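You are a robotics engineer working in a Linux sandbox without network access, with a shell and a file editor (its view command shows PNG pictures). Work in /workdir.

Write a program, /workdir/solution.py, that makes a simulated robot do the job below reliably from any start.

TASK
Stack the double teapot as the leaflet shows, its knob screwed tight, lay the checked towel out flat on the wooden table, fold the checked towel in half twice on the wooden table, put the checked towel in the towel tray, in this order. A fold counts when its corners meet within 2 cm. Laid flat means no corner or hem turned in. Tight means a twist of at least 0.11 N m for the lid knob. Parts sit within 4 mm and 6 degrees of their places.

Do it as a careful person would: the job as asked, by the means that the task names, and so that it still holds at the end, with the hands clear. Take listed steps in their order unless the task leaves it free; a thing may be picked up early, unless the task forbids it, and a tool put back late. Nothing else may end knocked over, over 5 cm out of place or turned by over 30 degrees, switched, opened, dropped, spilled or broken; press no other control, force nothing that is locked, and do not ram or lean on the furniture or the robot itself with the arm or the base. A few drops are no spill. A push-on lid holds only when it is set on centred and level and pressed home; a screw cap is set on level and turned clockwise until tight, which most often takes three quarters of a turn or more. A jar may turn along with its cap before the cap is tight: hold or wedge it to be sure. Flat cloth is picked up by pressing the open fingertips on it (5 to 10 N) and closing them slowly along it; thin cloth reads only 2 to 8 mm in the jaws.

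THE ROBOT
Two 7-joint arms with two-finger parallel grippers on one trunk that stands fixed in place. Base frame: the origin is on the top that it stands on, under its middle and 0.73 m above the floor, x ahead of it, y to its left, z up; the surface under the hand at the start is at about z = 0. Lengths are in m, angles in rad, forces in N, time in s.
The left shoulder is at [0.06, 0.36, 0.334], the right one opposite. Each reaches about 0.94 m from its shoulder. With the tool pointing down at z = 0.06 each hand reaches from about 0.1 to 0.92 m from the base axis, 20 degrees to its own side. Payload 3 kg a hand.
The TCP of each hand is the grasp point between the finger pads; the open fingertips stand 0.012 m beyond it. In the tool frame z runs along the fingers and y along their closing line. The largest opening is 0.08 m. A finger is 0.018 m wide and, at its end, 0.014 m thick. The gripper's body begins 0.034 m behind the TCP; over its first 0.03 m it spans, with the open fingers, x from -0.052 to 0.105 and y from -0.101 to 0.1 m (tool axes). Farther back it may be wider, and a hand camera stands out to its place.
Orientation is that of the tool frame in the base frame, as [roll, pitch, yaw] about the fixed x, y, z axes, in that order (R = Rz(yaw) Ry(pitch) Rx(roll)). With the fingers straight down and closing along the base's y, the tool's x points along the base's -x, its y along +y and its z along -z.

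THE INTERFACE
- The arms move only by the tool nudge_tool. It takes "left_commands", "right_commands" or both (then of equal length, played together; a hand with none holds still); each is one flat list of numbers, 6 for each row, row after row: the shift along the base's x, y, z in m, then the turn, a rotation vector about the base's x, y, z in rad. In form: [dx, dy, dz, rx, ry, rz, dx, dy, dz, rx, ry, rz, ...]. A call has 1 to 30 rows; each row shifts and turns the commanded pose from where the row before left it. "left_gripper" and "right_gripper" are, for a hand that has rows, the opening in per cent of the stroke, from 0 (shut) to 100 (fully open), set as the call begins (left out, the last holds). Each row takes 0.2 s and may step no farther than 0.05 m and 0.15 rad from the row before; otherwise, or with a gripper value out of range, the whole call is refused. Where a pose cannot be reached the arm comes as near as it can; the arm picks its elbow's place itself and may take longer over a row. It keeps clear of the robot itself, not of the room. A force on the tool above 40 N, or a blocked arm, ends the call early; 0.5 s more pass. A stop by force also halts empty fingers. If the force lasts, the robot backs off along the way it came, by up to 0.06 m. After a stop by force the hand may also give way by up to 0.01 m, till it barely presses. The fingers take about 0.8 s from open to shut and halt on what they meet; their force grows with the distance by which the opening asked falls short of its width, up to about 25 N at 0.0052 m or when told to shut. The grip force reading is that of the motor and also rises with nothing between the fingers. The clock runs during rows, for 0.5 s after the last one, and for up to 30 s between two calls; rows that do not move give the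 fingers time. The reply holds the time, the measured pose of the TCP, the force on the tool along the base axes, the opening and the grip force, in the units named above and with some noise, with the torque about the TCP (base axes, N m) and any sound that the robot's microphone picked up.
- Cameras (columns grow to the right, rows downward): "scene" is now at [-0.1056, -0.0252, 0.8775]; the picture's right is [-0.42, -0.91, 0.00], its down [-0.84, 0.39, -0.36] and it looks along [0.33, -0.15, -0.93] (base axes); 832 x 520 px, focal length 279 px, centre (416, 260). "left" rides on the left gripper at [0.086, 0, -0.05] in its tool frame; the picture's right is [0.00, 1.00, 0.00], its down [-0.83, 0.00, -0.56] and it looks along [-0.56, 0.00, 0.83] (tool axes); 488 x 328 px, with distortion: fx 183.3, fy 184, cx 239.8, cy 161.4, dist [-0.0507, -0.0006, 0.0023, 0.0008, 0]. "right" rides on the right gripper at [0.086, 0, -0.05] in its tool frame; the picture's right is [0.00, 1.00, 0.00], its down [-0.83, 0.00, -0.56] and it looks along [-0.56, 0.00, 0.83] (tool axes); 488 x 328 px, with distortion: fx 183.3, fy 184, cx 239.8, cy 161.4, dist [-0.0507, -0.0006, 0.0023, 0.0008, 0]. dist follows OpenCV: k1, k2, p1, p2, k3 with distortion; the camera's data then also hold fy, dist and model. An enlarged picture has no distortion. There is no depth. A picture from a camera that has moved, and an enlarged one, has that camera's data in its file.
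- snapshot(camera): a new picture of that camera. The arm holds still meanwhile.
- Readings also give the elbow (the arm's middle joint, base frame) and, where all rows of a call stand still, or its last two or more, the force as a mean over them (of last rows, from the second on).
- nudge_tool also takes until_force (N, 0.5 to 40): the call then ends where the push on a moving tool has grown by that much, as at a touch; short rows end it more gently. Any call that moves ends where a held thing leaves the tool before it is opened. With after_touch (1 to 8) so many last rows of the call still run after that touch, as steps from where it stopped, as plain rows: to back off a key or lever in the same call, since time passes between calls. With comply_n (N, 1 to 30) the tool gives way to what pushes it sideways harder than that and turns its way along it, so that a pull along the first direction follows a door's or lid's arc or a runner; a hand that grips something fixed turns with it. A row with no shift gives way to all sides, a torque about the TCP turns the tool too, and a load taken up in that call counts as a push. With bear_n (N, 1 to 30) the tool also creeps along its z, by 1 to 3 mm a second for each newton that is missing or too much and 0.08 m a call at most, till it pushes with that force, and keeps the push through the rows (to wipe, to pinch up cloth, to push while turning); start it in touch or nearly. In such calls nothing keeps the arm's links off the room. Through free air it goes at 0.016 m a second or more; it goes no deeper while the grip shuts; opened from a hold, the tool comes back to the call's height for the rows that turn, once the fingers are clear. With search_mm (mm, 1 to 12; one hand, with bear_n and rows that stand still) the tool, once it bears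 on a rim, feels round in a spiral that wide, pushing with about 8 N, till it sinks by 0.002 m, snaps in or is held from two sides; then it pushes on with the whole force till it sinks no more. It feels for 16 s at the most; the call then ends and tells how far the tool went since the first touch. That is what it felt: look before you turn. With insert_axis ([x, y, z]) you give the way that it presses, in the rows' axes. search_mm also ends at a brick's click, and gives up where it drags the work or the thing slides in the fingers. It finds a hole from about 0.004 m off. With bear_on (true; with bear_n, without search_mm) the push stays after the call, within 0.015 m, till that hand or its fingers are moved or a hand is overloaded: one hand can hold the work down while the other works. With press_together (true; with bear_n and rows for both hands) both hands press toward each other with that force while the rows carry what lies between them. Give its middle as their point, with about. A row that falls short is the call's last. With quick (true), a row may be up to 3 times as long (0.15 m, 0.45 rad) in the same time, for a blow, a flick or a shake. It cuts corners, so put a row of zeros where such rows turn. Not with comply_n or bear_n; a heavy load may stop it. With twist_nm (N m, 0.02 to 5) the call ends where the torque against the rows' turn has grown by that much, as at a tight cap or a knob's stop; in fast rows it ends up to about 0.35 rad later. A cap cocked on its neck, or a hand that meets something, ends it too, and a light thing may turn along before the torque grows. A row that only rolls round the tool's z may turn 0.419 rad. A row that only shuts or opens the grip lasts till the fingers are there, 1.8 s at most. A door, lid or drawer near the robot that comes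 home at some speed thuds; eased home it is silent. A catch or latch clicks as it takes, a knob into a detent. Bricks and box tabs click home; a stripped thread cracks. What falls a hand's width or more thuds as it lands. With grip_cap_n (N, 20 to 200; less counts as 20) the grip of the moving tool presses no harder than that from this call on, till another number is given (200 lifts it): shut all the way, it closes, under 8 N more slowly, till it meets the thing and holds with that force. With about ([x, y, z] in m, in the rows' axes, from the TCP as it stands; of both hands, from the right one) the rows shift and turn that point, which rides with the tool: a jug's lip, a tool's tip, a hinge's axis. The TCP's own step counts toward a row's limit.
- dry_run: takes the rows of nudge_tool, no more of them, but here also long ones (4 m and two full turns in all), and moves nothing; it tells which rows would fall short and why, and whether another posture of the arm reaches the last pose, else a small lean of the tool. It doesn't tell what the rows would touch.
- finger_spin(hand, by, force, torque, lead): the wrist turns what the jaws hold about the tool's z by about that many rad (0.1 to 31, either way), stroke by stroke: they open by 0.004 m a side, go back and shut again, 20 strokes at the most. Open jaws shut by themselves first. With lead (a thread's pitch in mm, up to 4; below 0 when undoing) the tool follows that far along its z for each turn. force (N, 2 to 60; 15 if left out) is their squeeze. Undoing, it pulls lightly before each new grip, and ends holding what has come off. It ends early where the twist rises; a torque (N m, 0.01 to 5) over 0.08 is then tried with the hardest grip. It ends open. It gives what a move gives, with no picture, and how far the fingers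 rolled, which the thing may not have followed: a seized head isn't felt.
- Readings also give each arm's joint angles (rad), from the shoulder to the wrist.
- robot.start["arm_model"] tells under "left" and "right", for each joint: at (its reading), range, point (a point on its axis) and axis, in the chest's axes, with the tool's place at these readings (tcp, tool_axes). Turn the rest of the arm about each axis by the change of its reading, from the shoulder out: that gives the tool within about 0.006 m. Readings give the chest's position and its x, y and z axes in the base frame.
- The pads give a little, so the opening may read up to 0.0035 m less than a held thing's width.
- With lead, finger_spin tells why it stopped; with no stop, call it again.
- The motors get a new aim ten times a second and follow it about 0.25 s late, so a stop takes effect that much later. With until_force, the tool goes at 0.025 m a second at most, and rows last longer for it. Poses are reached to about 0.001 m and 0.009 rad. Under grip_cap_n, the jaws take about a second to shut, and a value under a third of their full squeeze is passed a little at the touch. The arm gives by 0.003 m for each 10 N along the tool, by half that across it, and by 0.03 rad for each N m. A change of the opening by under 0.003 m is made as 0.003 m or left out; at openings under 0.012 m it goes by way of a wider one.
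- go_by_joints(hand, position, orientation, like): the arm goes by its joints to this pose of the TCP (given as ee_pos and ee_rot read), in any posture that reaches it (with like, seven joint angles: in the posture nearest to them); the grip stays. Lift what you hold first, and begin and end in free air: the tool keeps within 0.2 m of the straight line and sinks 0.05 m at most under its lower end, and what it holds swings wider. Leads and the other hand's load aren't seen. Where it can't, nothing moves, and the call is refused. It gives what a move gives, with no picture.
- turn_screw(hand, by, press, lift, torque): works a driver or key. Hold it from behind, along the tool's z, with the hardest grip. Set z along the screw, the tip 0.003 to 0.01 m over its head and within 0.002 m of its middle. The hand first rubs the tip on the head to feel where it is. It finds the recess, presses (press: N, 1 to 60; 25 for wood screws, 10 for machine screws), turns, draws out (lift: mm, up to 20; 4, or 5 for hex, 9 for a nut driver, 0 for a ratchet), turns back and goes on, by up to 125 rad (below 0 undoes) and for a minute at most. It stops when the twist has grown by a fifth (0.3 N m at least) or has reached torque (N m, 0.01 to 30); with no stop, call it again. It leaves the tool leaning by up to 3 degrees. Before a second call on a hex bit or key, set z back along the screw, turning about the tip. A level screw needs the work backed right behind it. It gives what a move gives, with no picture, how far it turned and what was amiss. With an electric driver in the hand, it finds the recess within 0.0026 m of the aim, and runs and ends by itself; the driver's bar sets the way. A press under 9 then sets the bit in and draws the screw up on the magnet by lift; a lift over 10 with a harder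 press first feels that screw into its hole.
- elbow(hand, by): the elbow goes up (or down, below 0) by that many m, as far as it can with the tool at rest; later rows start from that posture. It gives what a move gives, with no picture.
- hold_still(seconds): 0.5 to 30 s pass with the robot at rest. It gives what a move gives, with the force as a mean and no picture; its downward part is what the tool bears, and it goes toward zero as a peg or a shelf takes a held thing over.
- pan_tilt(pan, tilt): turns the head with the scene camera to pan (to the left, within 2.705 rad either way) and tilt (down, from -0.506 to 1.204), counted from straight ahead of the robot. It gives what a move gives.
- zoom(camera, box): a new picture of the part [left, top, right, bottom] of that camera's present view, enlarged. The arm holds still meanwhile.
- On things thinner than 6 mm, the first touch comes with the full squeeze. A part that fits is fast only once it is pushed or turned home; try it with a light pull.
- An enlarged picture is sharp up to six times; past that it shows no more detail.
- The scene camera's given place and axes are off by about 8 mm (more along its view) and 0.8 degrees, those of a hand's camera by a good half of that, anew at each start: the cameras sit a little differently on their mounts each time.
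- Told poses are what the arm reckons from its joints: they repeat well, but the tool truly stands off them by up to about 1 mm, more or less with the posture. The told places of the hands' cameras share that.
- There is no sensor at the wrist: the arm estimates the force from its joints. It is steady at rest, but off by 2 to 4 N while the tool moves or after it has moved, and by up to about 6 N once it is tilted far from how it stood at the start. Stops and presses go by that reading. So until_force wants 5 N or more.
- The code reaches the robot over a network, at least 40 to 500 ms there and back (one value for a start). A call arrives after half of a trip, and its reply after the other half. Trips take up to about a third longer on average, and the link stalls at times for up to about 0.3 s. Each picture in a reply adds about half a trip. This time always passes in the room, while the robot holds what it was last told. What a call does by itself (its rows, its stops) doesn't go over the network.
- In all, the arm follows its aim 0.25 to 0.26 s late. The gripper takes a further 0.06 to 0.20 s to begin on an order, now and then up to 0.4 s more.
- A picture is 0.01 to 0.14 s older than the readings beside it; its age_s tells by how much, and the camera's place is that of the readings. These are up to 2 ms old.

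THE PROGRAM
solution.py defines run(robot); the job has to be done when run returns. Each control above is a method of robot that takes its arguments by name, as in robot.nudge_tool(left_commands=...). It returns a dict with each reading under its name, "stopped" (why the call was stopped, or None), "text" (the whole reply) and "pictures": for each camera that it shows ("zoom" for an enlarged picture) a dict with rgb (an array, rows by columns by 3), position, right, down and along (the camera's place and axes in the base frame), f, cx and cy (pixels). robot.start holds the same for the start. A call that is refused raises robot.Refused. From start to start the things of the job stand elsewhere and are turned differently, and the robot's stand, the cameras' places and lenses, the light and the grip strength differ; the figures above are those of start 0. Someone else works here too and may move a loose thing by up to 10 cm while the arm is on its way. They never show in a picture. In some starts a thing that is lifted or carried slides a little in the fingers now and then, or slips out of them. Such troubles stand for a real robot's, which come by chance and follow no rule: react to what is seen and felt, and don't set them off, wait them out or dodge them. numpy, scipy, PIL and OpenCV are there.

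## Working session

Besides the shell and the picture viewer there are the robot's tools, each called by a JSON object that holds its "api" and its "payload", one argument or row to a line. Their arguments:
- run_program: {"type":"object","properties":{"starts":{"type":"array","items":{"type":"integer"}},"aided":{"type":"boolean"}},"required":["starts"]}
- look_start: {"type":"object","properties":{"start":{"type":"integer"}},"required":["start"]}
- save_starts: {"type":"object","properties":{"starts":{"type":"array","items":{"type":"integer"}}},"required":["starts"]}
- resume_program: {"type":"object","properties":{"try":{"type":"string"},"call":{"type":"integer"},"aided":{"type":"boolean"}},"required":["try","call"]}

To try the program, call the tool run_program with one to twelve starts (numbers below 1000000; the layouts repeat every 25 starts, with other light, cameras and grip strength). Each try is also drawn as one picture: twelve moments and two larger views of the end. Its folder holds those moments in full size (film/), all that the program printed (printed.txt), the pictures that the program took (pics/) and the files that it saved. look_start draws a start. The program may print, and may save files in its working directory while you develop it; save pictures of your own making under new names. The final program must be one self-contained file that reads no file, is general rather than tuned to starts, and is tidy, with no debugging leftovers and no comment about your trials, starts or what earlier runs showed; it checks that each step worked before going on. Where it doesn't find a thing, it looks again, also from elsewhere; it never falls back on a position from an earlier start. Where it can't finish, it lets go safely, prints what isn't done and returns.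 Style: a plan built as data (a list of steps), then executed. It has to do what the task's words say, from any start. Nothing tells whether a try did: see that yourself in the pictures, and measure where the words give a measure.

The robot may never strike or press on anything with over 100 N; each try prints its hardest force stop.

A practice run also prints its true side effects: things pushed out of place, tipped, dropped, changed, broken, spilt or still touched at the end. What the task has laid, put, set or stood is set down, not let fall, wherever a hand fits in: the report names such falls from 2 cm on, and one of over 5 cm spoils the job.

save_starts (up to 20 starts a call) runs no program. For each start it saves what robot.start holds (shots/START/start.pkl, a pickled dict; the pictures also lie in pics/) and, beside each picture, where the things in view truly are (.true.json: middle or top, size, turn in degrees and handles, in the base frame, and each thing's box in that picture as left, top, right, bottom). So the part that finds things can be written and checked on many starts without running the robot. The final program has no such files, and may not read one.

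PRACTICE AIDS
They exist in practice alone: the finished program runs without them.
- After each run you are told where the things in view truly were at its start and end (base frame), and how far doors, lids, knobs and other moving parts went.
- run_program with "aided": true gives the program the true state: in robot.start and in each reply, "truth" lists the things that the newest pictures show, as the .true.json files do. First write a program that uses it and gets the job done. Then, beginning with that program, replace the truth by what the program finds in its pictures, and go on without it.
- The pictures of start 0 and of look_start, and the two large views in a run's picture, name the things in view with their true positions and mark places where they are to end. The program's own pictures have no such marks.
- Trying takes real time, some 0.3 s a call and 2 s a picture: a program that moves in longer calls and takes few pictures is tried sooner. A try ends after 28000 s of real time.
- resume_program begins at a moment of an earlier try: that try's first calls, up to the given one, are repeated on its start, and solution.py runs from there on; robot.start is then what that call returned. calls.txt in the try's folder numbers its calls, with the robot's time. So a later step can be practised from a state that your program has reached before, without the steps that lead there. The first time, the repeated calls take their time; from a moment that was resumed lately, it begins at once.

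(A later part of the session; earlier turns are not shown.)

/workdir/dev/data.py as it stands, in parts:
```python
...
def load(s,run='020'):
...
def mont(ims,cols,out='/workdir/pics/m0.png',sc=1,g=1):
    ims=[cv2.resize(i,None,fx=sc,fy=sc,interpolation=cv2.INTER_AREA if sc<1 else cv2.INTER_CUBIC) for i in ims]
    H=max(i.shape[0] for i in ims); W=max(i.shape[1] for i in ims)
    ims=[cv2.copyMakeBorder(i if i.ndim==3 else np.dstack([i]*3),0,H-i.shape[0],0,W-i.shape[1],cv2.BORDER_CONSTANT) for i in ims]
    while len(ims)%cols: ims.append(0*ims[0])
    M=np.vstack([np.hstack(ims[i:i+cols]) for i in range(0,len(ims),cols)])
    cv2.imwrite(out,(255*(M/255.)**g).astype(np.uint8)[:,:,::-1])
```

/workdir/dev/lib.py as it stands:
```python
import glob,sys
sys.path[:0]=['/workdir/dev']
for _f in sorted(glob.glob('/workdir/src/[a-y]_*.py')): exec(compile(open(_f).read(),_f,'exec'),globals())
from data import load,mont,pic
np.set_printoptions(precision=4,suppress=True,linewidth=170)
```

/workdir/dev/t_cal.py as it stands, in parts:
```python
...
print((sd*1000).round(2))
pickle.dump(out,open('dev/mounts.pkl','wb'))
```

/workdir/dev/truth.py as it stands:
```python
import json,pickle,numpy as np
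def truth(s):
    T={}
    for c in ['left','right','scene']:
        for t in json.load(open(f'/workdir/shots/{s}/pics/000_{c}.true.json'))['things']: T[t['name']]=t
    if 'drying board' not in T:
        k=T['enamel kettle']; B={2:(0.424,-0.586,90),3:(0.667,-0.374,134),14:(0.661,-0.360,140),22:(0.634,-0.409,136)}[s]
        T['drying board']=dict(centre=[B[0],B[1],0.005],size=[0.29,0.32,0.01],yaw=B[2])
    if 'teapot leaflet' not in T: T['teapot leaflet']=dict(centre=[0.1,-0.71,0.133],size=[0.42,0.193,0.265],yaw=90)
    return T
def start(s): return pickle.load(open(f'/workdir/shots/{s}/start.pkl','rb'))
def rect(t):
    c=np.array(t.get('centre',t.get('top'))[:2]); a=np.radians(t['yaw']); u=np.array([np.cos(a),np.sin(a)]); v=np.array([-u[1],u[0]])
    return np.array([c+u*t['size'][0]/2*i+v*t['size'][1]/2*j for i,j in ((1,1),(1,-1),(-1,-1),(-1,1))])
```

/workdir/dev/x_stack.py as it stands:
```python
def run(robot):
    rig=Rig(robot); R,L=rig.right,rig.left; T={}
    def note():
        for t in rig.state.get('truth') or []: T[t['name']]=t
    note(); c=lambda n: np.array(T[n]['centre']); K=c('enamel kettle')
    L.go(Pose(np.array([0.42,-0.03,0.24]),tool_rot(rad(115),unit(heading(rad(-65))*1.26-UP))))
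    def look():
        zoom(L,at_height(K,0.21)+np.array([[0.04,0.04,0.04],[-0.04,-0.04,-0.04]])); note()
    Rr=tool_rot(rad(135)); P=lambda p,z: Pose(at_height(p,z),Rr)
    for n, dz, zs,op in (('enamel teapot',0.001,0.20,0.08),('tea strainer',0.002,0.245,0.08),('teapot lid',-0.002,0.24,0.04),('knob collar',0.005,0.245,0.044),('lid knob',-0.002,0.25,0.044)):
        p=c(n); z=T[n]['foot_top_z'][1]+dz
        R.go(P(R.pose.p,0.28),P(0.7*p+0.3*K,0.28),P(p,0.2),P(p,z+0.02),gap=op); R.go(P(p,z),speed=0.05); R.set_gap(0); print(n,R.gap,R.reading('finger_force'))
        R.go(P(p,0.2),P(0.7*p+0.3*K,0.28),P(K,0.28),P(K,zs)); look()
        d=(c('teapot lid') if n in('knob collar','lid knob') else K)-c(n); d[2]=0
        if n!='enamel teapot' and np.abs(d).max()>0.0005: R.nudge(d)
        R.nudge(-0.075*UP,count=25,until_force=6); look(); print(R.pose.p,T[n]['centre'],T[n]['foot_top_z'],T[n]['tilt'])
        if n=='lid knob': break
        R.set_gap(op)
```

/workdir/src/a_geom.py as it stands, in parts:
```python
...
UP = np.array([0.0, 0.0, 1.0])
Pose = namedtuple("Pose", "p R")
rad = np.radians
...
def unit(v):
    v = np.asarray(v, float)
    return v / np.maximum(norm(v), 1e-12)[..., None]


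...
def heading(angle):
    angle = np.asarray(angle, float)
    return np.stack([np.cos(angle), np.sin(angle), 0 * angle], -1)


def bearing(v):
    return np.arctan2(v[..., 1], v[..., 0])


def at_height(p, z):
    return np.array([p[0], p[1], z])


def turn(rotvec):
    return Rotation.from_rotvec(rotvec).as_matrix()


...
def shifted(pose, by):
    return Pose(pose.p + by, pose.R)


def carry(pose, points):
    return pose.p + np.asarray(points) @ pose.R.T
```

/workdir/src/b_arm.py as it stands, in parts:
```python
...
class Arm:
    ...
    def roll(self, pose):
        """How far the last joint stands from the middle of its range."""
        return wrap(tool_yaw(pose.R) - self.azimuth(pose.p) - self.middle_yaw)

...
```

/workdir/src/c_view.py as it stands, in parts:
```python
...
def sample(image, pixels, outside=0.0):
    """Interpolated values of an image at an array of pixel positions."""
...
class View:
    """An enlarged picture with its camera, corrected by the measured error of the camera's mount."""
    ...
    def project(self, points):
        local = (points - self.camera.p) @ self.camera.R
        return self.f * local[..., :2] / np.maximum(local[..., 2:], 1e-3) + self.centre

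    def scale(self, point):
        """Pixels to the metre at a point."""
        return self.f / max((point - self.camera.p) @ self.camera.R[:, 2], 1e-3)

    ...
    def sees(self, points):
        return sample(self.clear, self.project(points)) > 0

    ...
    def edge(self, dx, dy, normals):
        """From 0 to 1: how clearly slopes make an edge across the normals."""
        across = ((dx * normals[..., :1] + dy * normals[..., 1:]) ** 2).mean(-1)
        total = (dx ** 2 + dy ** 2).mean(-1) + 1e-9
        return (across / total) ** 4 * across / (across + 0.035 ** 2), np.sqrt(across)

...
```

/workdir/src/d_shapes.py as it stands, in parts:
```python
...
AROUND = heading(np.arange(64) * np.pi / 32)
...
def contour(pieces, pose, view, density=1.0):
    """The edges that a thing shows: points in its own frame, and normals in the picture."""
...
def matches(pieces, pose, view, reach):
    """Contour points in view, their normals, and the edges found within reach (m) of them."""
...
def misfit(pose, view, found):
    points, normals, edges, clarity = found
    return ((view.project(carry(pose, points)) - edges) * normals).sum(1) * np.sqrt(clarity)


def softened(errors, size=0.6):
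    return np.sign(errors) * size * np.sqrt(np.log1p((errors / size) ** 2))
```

```bash
cd /workdir && cat >> src/d_shapes.py <<'EOF'


def stirred(pose, x, pivot):
    """The pose shifted by x[:3] and tipped by x[3:] about the point at that height on its axis."""
    R = pose.R @ turn([x[3], x[4], 0])
    return Pose(pose.p + x[:3] + pivot * (pose.R[:, 2] - R[:, 2]), R)


def refine(pieces, pose, views, doubt=(0.01, 0.01, 0.01, 0.3, 0.3), reaches=(0.002, 0.001, 0.0006)):
    """The pose that fits the edges best, kept to the given one as far as doubt says, and how well it fits."""
    pivot, x = pieces[0][1][0][1] / 1000, np.zeros(5)
    for reach in reaches:
        found = [matches(pieces, stirred(pose, x, pivot), view, reach) for view in views]

        def errors(x):
            now = stirred(pose, x, pivot)
            return np.concatenate([softened(misfit(now, view, f), 0.4 + 300 * reach) for view, f in zip(views, found)] + [x / doubt])

        x = least_squares(errors, x, x_scale=[1, 1, 1, 30, 30], method="lm", max_nfev=50).x
    pose = stirred(pose, x, pivot)
    return pose, quality(pieces, pose, views)


def quality(pieces, pose, views):
    """The share of the contour that the pictures bear out."""
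    marks = []
    for view in views:
        points, normals, edges, clarity = matches(pieces, pose, view, 0.0005)
        off = ((view.project(carry(pose, points)) - edges) * normals).sum(1)
        marks.append(clarity / (1 + (off / max(1.0, 0.0005 * view.scale(pose.p))) ** 4))
    return np.concatenate(marks).sum() / max(sum(map(len, marks)), 0.5 * sum(count for count, _ in pieces))


def lattice(step, *spans):
    """Shifts in steps up to the spans along x, y and z."""
    axes = [np.arange(-int(span / step + 0.5), int(span / step + 0.5) + 1) * step for span in spans]
    return np.stack(np.meshgrid(*axes), -1).reshape(-1, len(spans))


def scan(pieces, pose, views, shifts, step):
    """The best of the shifted poses, and its score."""
    total, count = np.zeros(len(shifts)), np.zeros(len(shifts))
    for view in views:
        points, normals = contour(pieces, pose, view, 0.4)
        if not len(points):
            continue
        spread = view.spread(int(np.clip(0.6 * step * view.scale(pose.p), 1, 12)))
        pixels = view.project(carry(pose, points) + shifts[:, None]).round().astype(int)
        columns, rows = np.clip(pixels[..., 0], 0, spread.shape[2] - 1), np.clip(pixels[..., 1], 0, spread.shape[1] - 1)
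        seen = view.clear[rows, columns]
        total += (spread[np.round(bearing(normals) * DIRECTIONS / np.pi).astype(int) % DIRECTIONS, rows, columns] * seen).sum(1)
        count += seen.sum(1)
    scores = total / np.maximum(count, 0.25 * sum(n for n, _ in pieces))
    return scores.max(), shifted(pose, shifts[scores.argmax()])
EOF
cat > dev/t_prof.py <<'EOF'
from lib import *
import pickle
M=pickle.load(open('dev/mounts.pkl','rb'))
G=dict(teapot=[(50,[(25.5,79)]),(50,[(30,79)])],strainer=[(50,[(29.3,55)]),(50,[(26,55)])],lid=[(60,[(29.5,14)]),(16,[(2,23),(2,39)])],knob=[(40,[(8,20)]),(40,[(12.5,15)])],collar=[(60,[(13.7,8)]),(20,[(3.7,8)])])
ims=[]; inst={}
for n,P in G.items():
    acc=0; k=0; inst[n]=[]
    for s in range(25,37):
        D=load(s); t=D['T'][n]
        if t['tilt']>0: continue
        V=[View(p,M[s]) for p in D[n]]; c=np.array(t['centre']); c[2]=t['foot_top_z'][0]
        if n=='teapot': c-=0.003*heading(rad(t['yaw']))
        sc,p=scan(P,Pose(c,np.eye(3)),V,lattice(0.0007,0.005,0.005,0),0.0007)
        p,q=refine(P,p,V,doubt=(0.01,0.01,1e-5,1e-4,1e-4),reaches=(0.001,0.0006)); inst[n].append((s,p.p))
        print(n,s,((p.p-c)*1000).round(1),round(q,2),end=' | ')
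        rs=np.arange(0,60,0.25); hs=np.arange(-2,86,0.25)
        for v in V:
            X=(rs[None,:,None,None]*AROUND[::2][None,None]+hs[:,None,None,None]*UP)/1000+p.p
            px=v.project(X); tg=np.roll(px,1,2)-np.roll(px,-1,2); nn=unit(tg[...,::-1]*[1,-1]).astype(np.float32)
            e=v.edge(*(sample(a,px) for a in v.slopes),nn)
            acc=acc+(e[0]*np.minimum(e[1],0.15)**0.5).mean(2); k+=1
    print()
    A=acc/k; pk=(A==cv2.dilate(A,np.ones((7,5))))&(A>0.45*A.max())
    print('   peaks',[(float(rs[j]),float(hs[i]),round(float(A[i,j]/A.max()),2)) for i,j in zip(*np.nonzero(pk))])
    ims.append((255*A[::-1]/A.max()).astype(np.uint8))
pickle.dump(inst,open('dev/inst.pkl','wb'))
mont(ims,5,sc=1.3)
EOF
time python dev/t_prof.py
```

```text
teapot 25 [ 0.3 -0.7  0. ] 0.42 | teapot 26 [-0.5  1.1 -0. ] 0.36 | teapot 27 [-1.4  1.3  0. ] 0.43 | teapot 29 [-1.3 -1.3 -0. ] 0.44 | teapot 33 [-0.1  0.  -0. ] 0.4 | teapot 34 [-1.  0.  0.] 0.43 | teapot 35 [-1.1  0.5  0. ] 0.37 | 
   peaks [(52.75, 34.75, 0.55), (52.25, 41.25, 0.55), (46.0, 54.25, 0.47), (28.75, 64.75, 0.73), (26.5, 68.75, 0.86), (24.5, 72.0, 0.74), (31.25, 73.0, 0.5), (29.25, 75.75, 0.59), (32.25, 75.75, 0.56), (27.0, 78.75, 1.0), (30.0, 79.0, 0.94), (27.75, 82.25, 0.83)]
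strainer 25 [ 0.8 -0.1 -0. ] 0.65 | strainer 26 [ 0.  -0.2 -0. ] 0.52 | strainer 28 [-0.7 -1.1 -0. ] 0.7 | strainer 31 [-0.  -0.3 -0. ] 0.64 | strainer 32 [-0.3 -0.4 -0. ] 0.6 | strainer 33 [ 0.8  1.2 -0. ] 0.63 | strainer 34 [ 0.3  0.6 -0. ] 0.62 | strainer 35 [-0.9  0.5 -0. ] 0.56 | strainer 36 [-0.3 -1.4 -0. ] 0.57 | 
   peaks [(25.25, 39.5, 0.64), (22.75, 44.0, 0.9), (30.25, 47.25, 0.53), (25.25, 48.5, 0.45), (30.5, 50.0, 0.52), (28.5, 50.25, 0.75), (29.0, 52.75, 0.82), (26.0, 54.0, 0.91), (29.5, 55.0, 1.0), (27.25, 55.5, 0.96), (27.5, 58.0, 0.74)]
lid 25 [1.5 0.3 0. ] 0.51 | lid 26 [1.3 0.6 0. ] 0.44 | lid 29 [ 0.4 -1.3  0. ] 0.55 | lid 31 [ 0.2 -0.2  0. ] 0.54 | lid 32 [-0.7 -0.4  0. ] 0.55 | lid 34 [-0.2  0.6  0. ] 0.61 | lid 35 [-0.5  0.1  0. ] 0.51 | lid 36 [ 0.4 -1.6  0. ] 0.6 | 
   peaks [(29.75, 14.75, 1.0), (2.5, 21.75, 0.48), (1.5, 39.25, 0.6)]
knob 25 [ 1.2 -0.   0. ] 0.52 | knob 26 [ 0.7 -0.2 -0. ] 0.67 | knob 27 [-0.7  0.9  0. ] 0.47 | knob 28 [-0.8 -0.9  0. ] 0.69 | knob 29 [ 0.5 -1.8  0. ] 0.62 | knob 30 [-0.   0.9  0. ] 0.75 | knob 31 [ 0.3 -0.8  0. ] 0.65 | knob 32 [-0.7 -0.4  0. ] 0.66 | knob 33 [0.9 0.6 0. ] 0.62 | knob 34 [-0.1  0.5  0. ] 0.68 | knob 35 [-0.5 -0.1  0. ] 0.51 | knob 36 [ 0.1 -1.8  0. ] 0.72 | 
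   peaks [(12.5, 15.75, 1.0), (8.0, 19.75, 0.54), (9.0, 23.5, 0.45)]
collar 25 [0.8 0.8 0. ] 0.49 | collar 26 [ 0.9 -0.1  0. ] 0.52 | collar 27 [-0.9  0.9  0. ] 0.5 | collar 29 [-0.8 -1.   0. ] 0.5 | collar 30 [-1.2  0.8  0. ] 0.48 | collar 31 [-0.1  0.1  0. ] 0.49 | collar 32 [-0.8 -0.1  0. ] 0.49 | collar 34 [ 0.4 -0.8  0. ] 0.44 | collar 35 [-1.1 -0.3 -0. ] 0.47 | collar 36 [ 0.5 -2.   0. ] 0.54 | 
   peaks [(2.25, 3.5, 0.82), (3.25, 6.25, 1.0), (14.25, 7.75, 0.93), (4.0, 8.25, 0.81), (0.75, 16.25, 0.46)]
real	1m44.212s
user	1m37.103s
sys	0m11.001s
```

View /workdir/pics/m0.png

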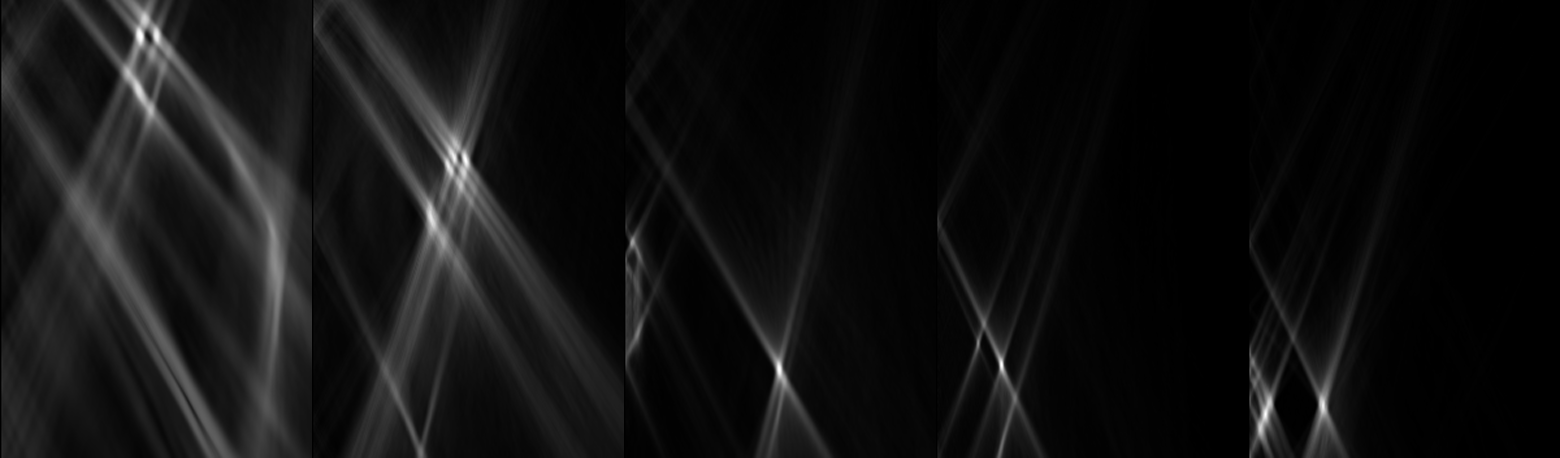

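```bash
cd /workdir && cat > dev/draw.py <<'EOF'
from lib import *
def overlay(v,pieces,pose,im=None,col=(0,255,0)):
    im=(255*(np.clip(v.rgb,0,255)/255)**0.6).astype(np.uint8) if im is None else im
    p,n=contour(pieces,pose,v,1.0)
    for q in v.project(carry(pose,p)): cv2.circle(im,tuple((q*16).round().astype(int)),14,col,-1,cv2.LINE_AA,4)
    return im
EOF
cat > dev/t_prof2.py <<'EOF'
from draw import *
import pickle
M=pickle.load(open('dev/mounts.pkl','rb'))
def ell(a,hc,b,b2): return [(a*np.cos(u),hc+(b if u>0 else b2)*np.sin(u)) for u in np.linspace(-0.8,0.9,11)]
G=dict(teapot=(lambda x:[(50,[(27,79)]),(50,[(30,79)]),(60,ell(*x))],[53,38,38,40]),
 strainer=(lambda x:[(50,[(29.5,55)]),(50,[(27.2,55)]),(40,[(22.75,44)]),(30,[(x[0],0),(x[1],44)])],[20.5,24]),
 lid=(lambda x:[(70,[(x[0],x[1])]),(24,[(x[2],x[3]),(x[2],39)])],[29.7,14.7,2,22]),
 knob=(lambda x:[(30,[(8,20)]),(40,[(x[0],x[1])]),(50,[(x[2],0),(x[0],x[1])])],[12.5,15.75,11]),
 collar=(lambda x:[(60,[(x[0],x[1])]),(20,[(x[2],8)]),(20,[(x[3],x[4])])],[14.2,7.75,4,3.1,6.6]),
 cal=(lambda x:[(60,[(41.8,100)]),(60,[(45.45,100)]),(60,ell(*x))],[71,40,65,60]))
inst=pickle.load(open('dev/inst.pkl','rb')); ims=[]
inst['cal']=[(s,at_height(load(s)['T']['kettle']['centre'],0.01)-0.0015*heading(rad(45))) for s in (25,26,28,30,32)]
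for n,(mk,x) in G.items():
    x=np.array(x,float); I=[]
    for s,p in inst[n][:6]:
        V=[View(q,M[s]) for q in load(s)[n]]; P=mk(x); P=P[:2] if n in('teapot','cal') else P
        p=scan(P,Pose(p,np.eye(3)),V,lattice(0.0005,0.002,0.002,0),0.0005)[1]
        I.append((refine(P,p,V,doubt=(0.01,0.01,1e-5,1e-4,1e-4),reaches=(0.001,0.0006))[0],V))
    def Q(x): return np.mean([quality(mk(x),p,V) for p,V in I])
    best=Q(x)
    for st in ((2,1,0.4) if n in('teapot','cal') else (0.5,0.2)):
        for rep in range(2):
            for i in range(len(x)):
                for sg in (1,-1):
                    while True:
                        y=x.copy(); y[i]+=sg*st*(1 if i==0 or n not in('teapot','cal') else 2); q=Q(y)
                        if q>best+1e-3: best,x=q,y
                        else: break
    print(n,x.round(1),round(best,2))
    for p,V in I[:2]: ims.append(overlay(V[0 if n!='cal' else 2],mk(x),p))
mont(ims,4,sc=0.8)
EOF
time python dev/t_prof2.py
```

```text
teapot [53. 34. 38.  8.] 0.63
strainer [21.2 22.7] 0.72
lid [29.7 15.   2.2 21.2] 0.81
knob [12.5 16.  12.3] 0.69
collar [14.2  8.   4.   3.3  6.1] 0.78
cal [71. 40. 57. 60.] 0.71
real	0m27.487s
user	0m26.075s
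sys	0m1.149s
```

View /workdir/pics/m0.png

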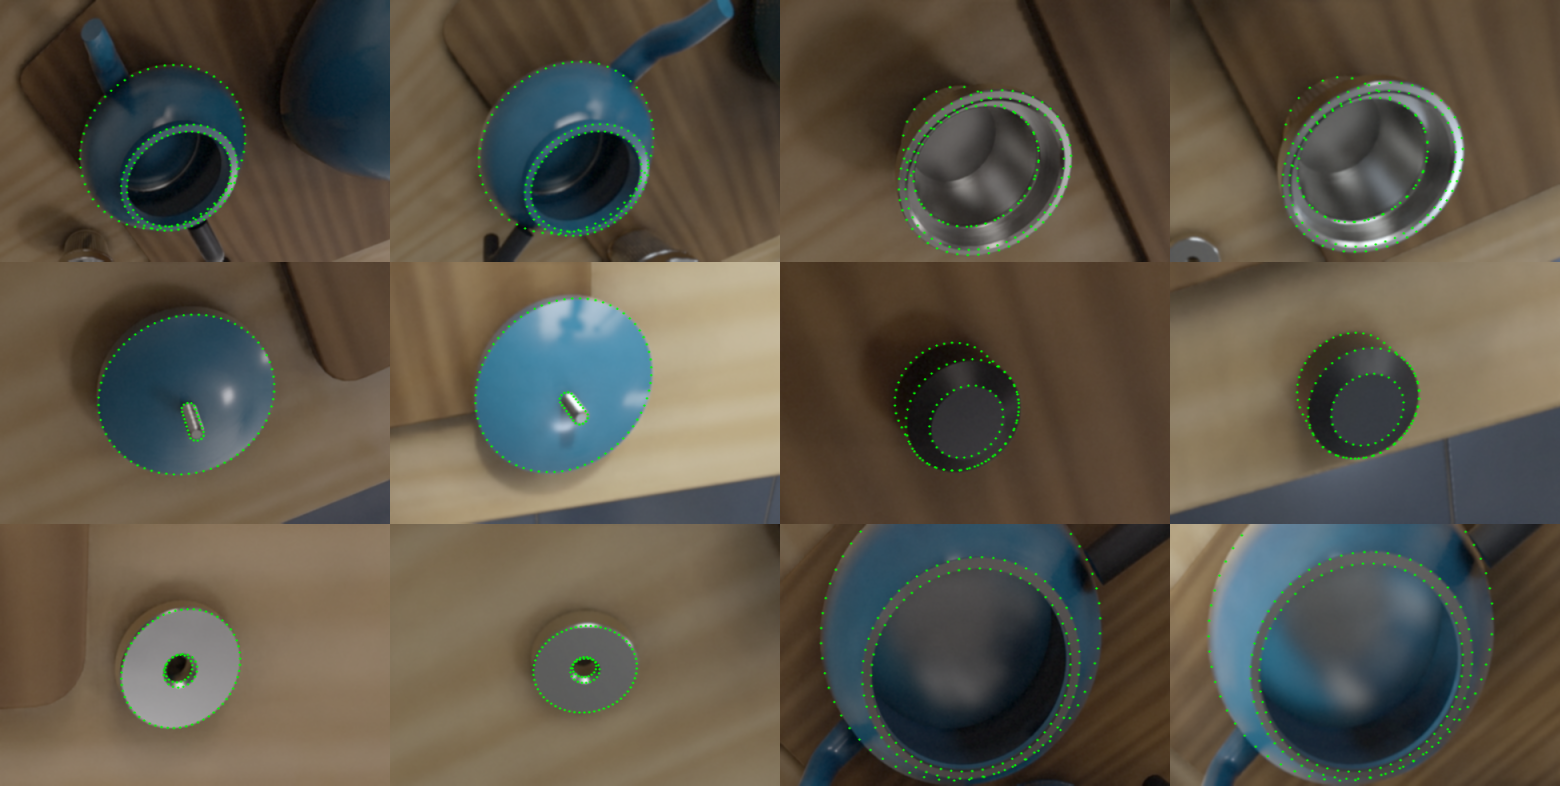

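```bash
cd /workdir && cat > dev/t_col.py <<'EOF'
from lib import *
import pickle, matplotlib; matplotlib.use('Agg'); import matplotlib.pyplot as plt
M=pickle.load(open('dev/mounts.pkl','rb'))
from truth import rect
rng=np.random.default_rng(0)
fig,ax=plt.subplots(3,4,figsize=(16,10))
for s,a in zip(range(25,37),ax.ravel()):
    D=load(s); T=D['T']; V=[View(p,M[s]) for p in D['tiles']+[D['all'],D['towel'],D['tray']]]
    def inrect(t,z,k=0.9,n=150):
        c=np.array(t.get('centre',t.get('top'))[:2]); u=heading(rad(t['yaw'])); w=heading(rad(t['yaw']+90))
        return at_height(c,z)+rng.uniform(-k,k,(n,1))*u*t['size'][0]/2+rng.uniform(-k,k,(n,1))*w*t['size'][1]/2
    def ring(n,r,z): return at_height(T[n]['centre'],T[n]['foot_top_z'][0]+z)+r*AROUND[::3]
    ty=rad(T['table']['yaw']); e=at_height(T['table']['top'],0)+heading(ty-np.pi/2)*0.395
    along=heading(ty)*rng.uniform(-0.6,0.6,(150,1))
    C=dict(table=(e+along-heading(ty-np.pi/2)*rng.uniform(0.01,0.04,(150,1)),'orange'),floor=(e+along+heading(ty-np.pi/2)*rng.uniform(0.01,0.05,(150,1)),'navy'),
      board=(np.vstack([np.linspace(*(0.93*rect(T['board'])[[i,i-1]]+0.07*np.array(T['board']['centre'][:2])),30) for i in range(4)]),'saddlebrown'),
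      blue=(np.vstack([ring('lid',0.018,0.018),ring('teapot',0.042,0.057),ring('kettle',0.056,0.075)]),'deepskyblue'),
      knob=(ring('knob',0.008,0.019),'k'),collar=(ring('collar',0.009,0.008),'lime'),strainer=(ring('strainer',0.018,0.045),'gray'),
      towel=(at_height(T['towel']['centre'],0.005)+rng.uniform(-0.06,0.06,(120,3))*[1,1,0],'r'),tray=(inrect(T['tray'],0.004,0.8,60),'gold'))
    ref=None
    for n,(X,col) in C.items():
        if X.shape[1]==2: X=np.c_[X,np.full(len(X),0.01)]
        c=np.vstack([sample(v.rgb,v.project(X[v.sees(X)])) for v in V if v.sees(X).any()]); L=np.log(c+2)
        f=np.c_[L[:,0]-L[:,1],L[:,2]-L[:,1]]
        if ref is None: ref=np.median(f,0); print(s,ref.round(2),np.median(c,0).round())
        a.plot(*(f-ref).T,'.',ms=2,color=col)
    a.set_xlim(-1.2,1.4); a.set_ylim(-1.4,1.2); a.grid(); a.set_title(s)
plt.tight_layout(); plt.savefig('pics/m0.png',dpi=90)
EOF
time python dev/t_col.py
```

```text
Traceback (most recent call last):
  File "/workdir/dev/t_col.py", line 2, in <module>
    import pickle, matplotlib; matplotlib.use('Agg'); import matplotlib.pyplot as plt
    ^^^^^^^^^^^^^^^^^^^^^^^^^
ModuleNotFoundError: No module named 'matplotlib'

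real	0m0.962s
user	0m0.922s
sys	0m0.096s
```

View /workdir/pics/m0.png

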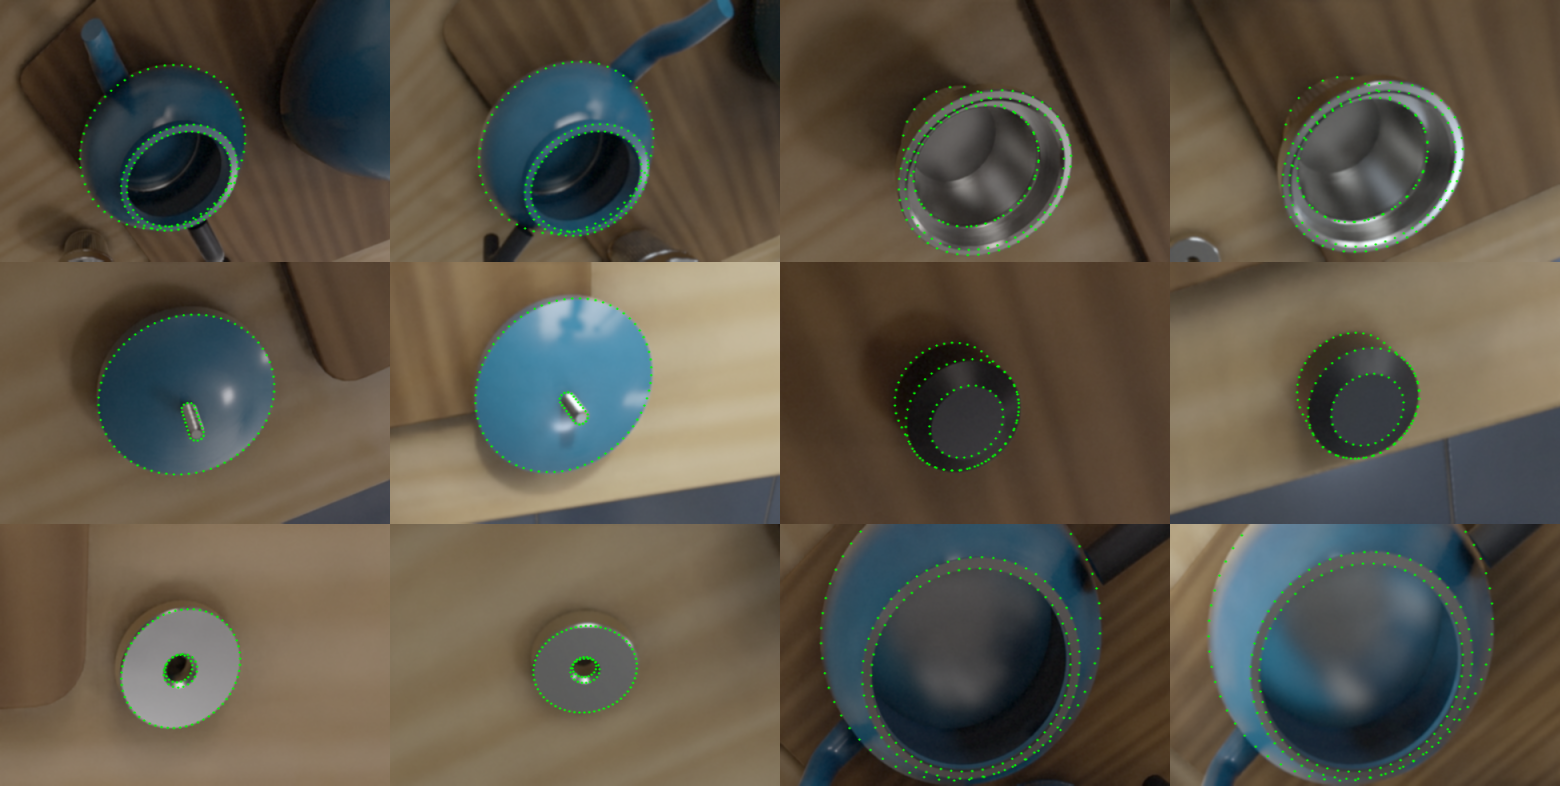

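```bash
cd /workdir && python - <<'EOF'
s=open('dev/t_col.py').read()
s=s.replace("import pickle, matplotlib; matplotlib.use('Agg'); import matplotlib.pyplot as plt","import pickle\nfrom PIL import ImageColor")
s=s.replace("fig,ax=plt.subplots(3,4,figsize=(16,10))","ax=[np.full((260,300,3),255,np.uint8) for i in range(12)]\nfor a in ax: a[20::50]=200; a[:,30::50]=200; a[120]=100; a[:,130]=100; a[:,0]=0; a[0]=0")
s=s.replace("ax.ravel()","ax").replace("'k')","'black')").replace("'r')","'red')")
s=s.replace("a.plot(*(f-ref).T,'.',ms=2,color=col)","[cv2.circle(a,(int(130+100*x),int(120-100*y)),1,ImageColor.getrgb(col),-1) for x,y in f-ref]")
s=s.replace("    a.set_xlim(-1.2,1.4); a.set_ylim(-1.4,1.2); a.grid(); a.set_title(s)\n","").replace("plt.tight_layout(); plt.savefig('pics/m0.png',dpi=90)","mont(ax,4)")
open('dev/t_col.py','w').write(s)
EOF
python dev/t_col.py
```

```text
25 [ 0.27 -0.39] [84. 62. 40.]
26 [ 0.17 -0.36] [131. 109.  65.]
27 [ 0.28 -0.34] [72. 53. 38.]
28 [ 0.21 -0.37] [135. 108.  75.]
29 [ 0.26 -0.46] [125.  94.  55.]
30 [ 0.28 -0.37] [111.  81.  60.]
31 [ 0.18 -0.35] [147. 124.  83.]
32 [ 0.32 -0.49] [115.  82.  50.]
33 [ 0.24 -0.39] [175. 138.  87.]
34 [ 0.22 -0.39] [136. 111.  63.]
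35 [ 0.27 -0.51] [110.  85.  50.]
36 [ 0.22 -0.36] [139. 111.  68.]
```

View /workdir/pics/m0.png

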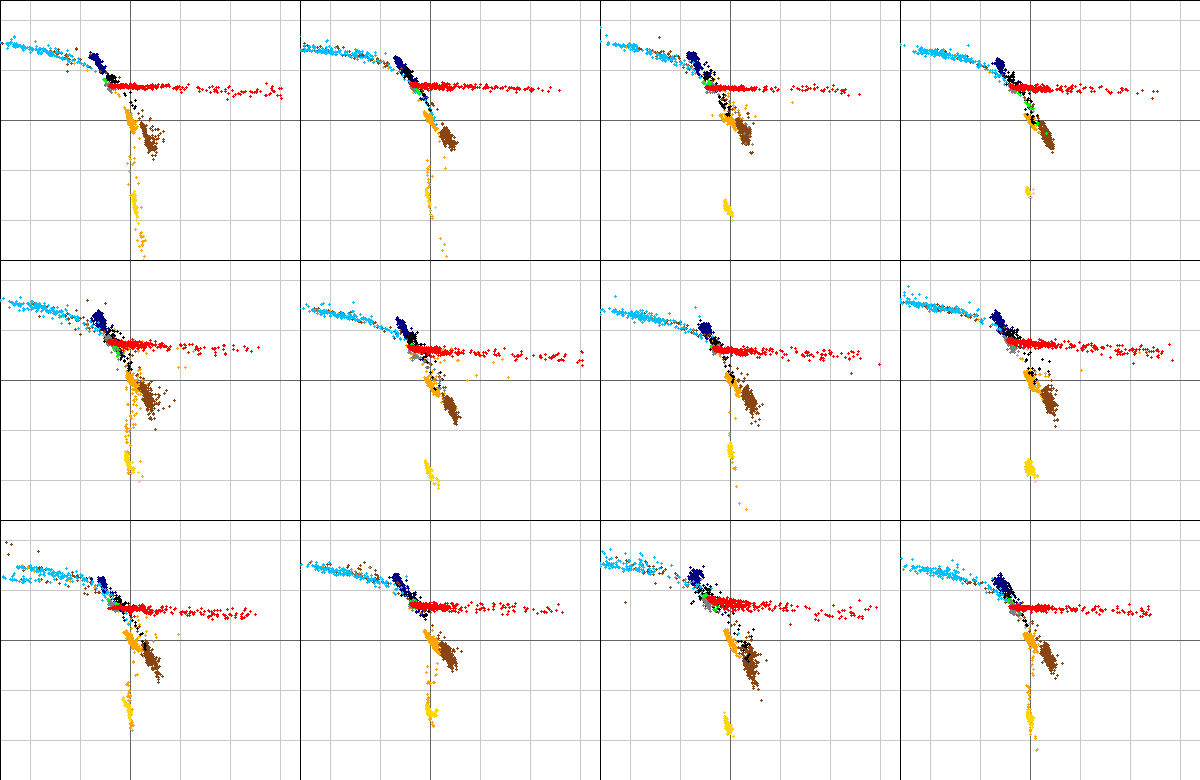

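```bash
cd /workdir && cat > dev/t_side.py <<'EOF'
from draw import *
import pickle
M=pickle.load(open('dev/mounts.pkl','rb')); ims=[]
for n,off in (('kettle',0.0017),('teapot',0.003)):
    acc=0;cnt=0
    for s in range(25,37):
        D=load(s); t=D['T'][n]
        if t['tilt']>0: continue
        u=heading(rad(t['yaw'])); c=at_height(t['centre'],t['foot_top_z'][0])-off*u
        X=c+np.arange(-130,130,0.4)[None,:,None]/1000*u+np.arange(115,-5,-0.4)[:,None,None]/1000*UP
        for p in D['tiles']+D['cal']+D['teapot']+[D['wide'],D['all'],D['towel']]:
            v=View(p,M[s]); w=abs(unit(v.camera.p-c)@np.cross(u,UP))**2; L=np.log(sample(v.rgb,v.project(X))+2); ok=v.sees(X)*w
            a,b=L[...,0]-L[...,1],L[...,2]-L[...,1]
            acc=acc+ok[...,None]*np.dstack([(b>-0.2)&(a>-0.25)&(a<0.2),b>-0.2,a<-0.25]); cnt=cnt+ok
    A=(255*(acc/np.maximum(cnt,1e-6)[...,None])**2).astype(np.uint8).copy()
    A[::25,::25]=255; A[:,325]=128; A[287]=128
    ims.append(A)
mont(ims,2)
EOF
python dev/t_side.py
```

```text
(no output)
```

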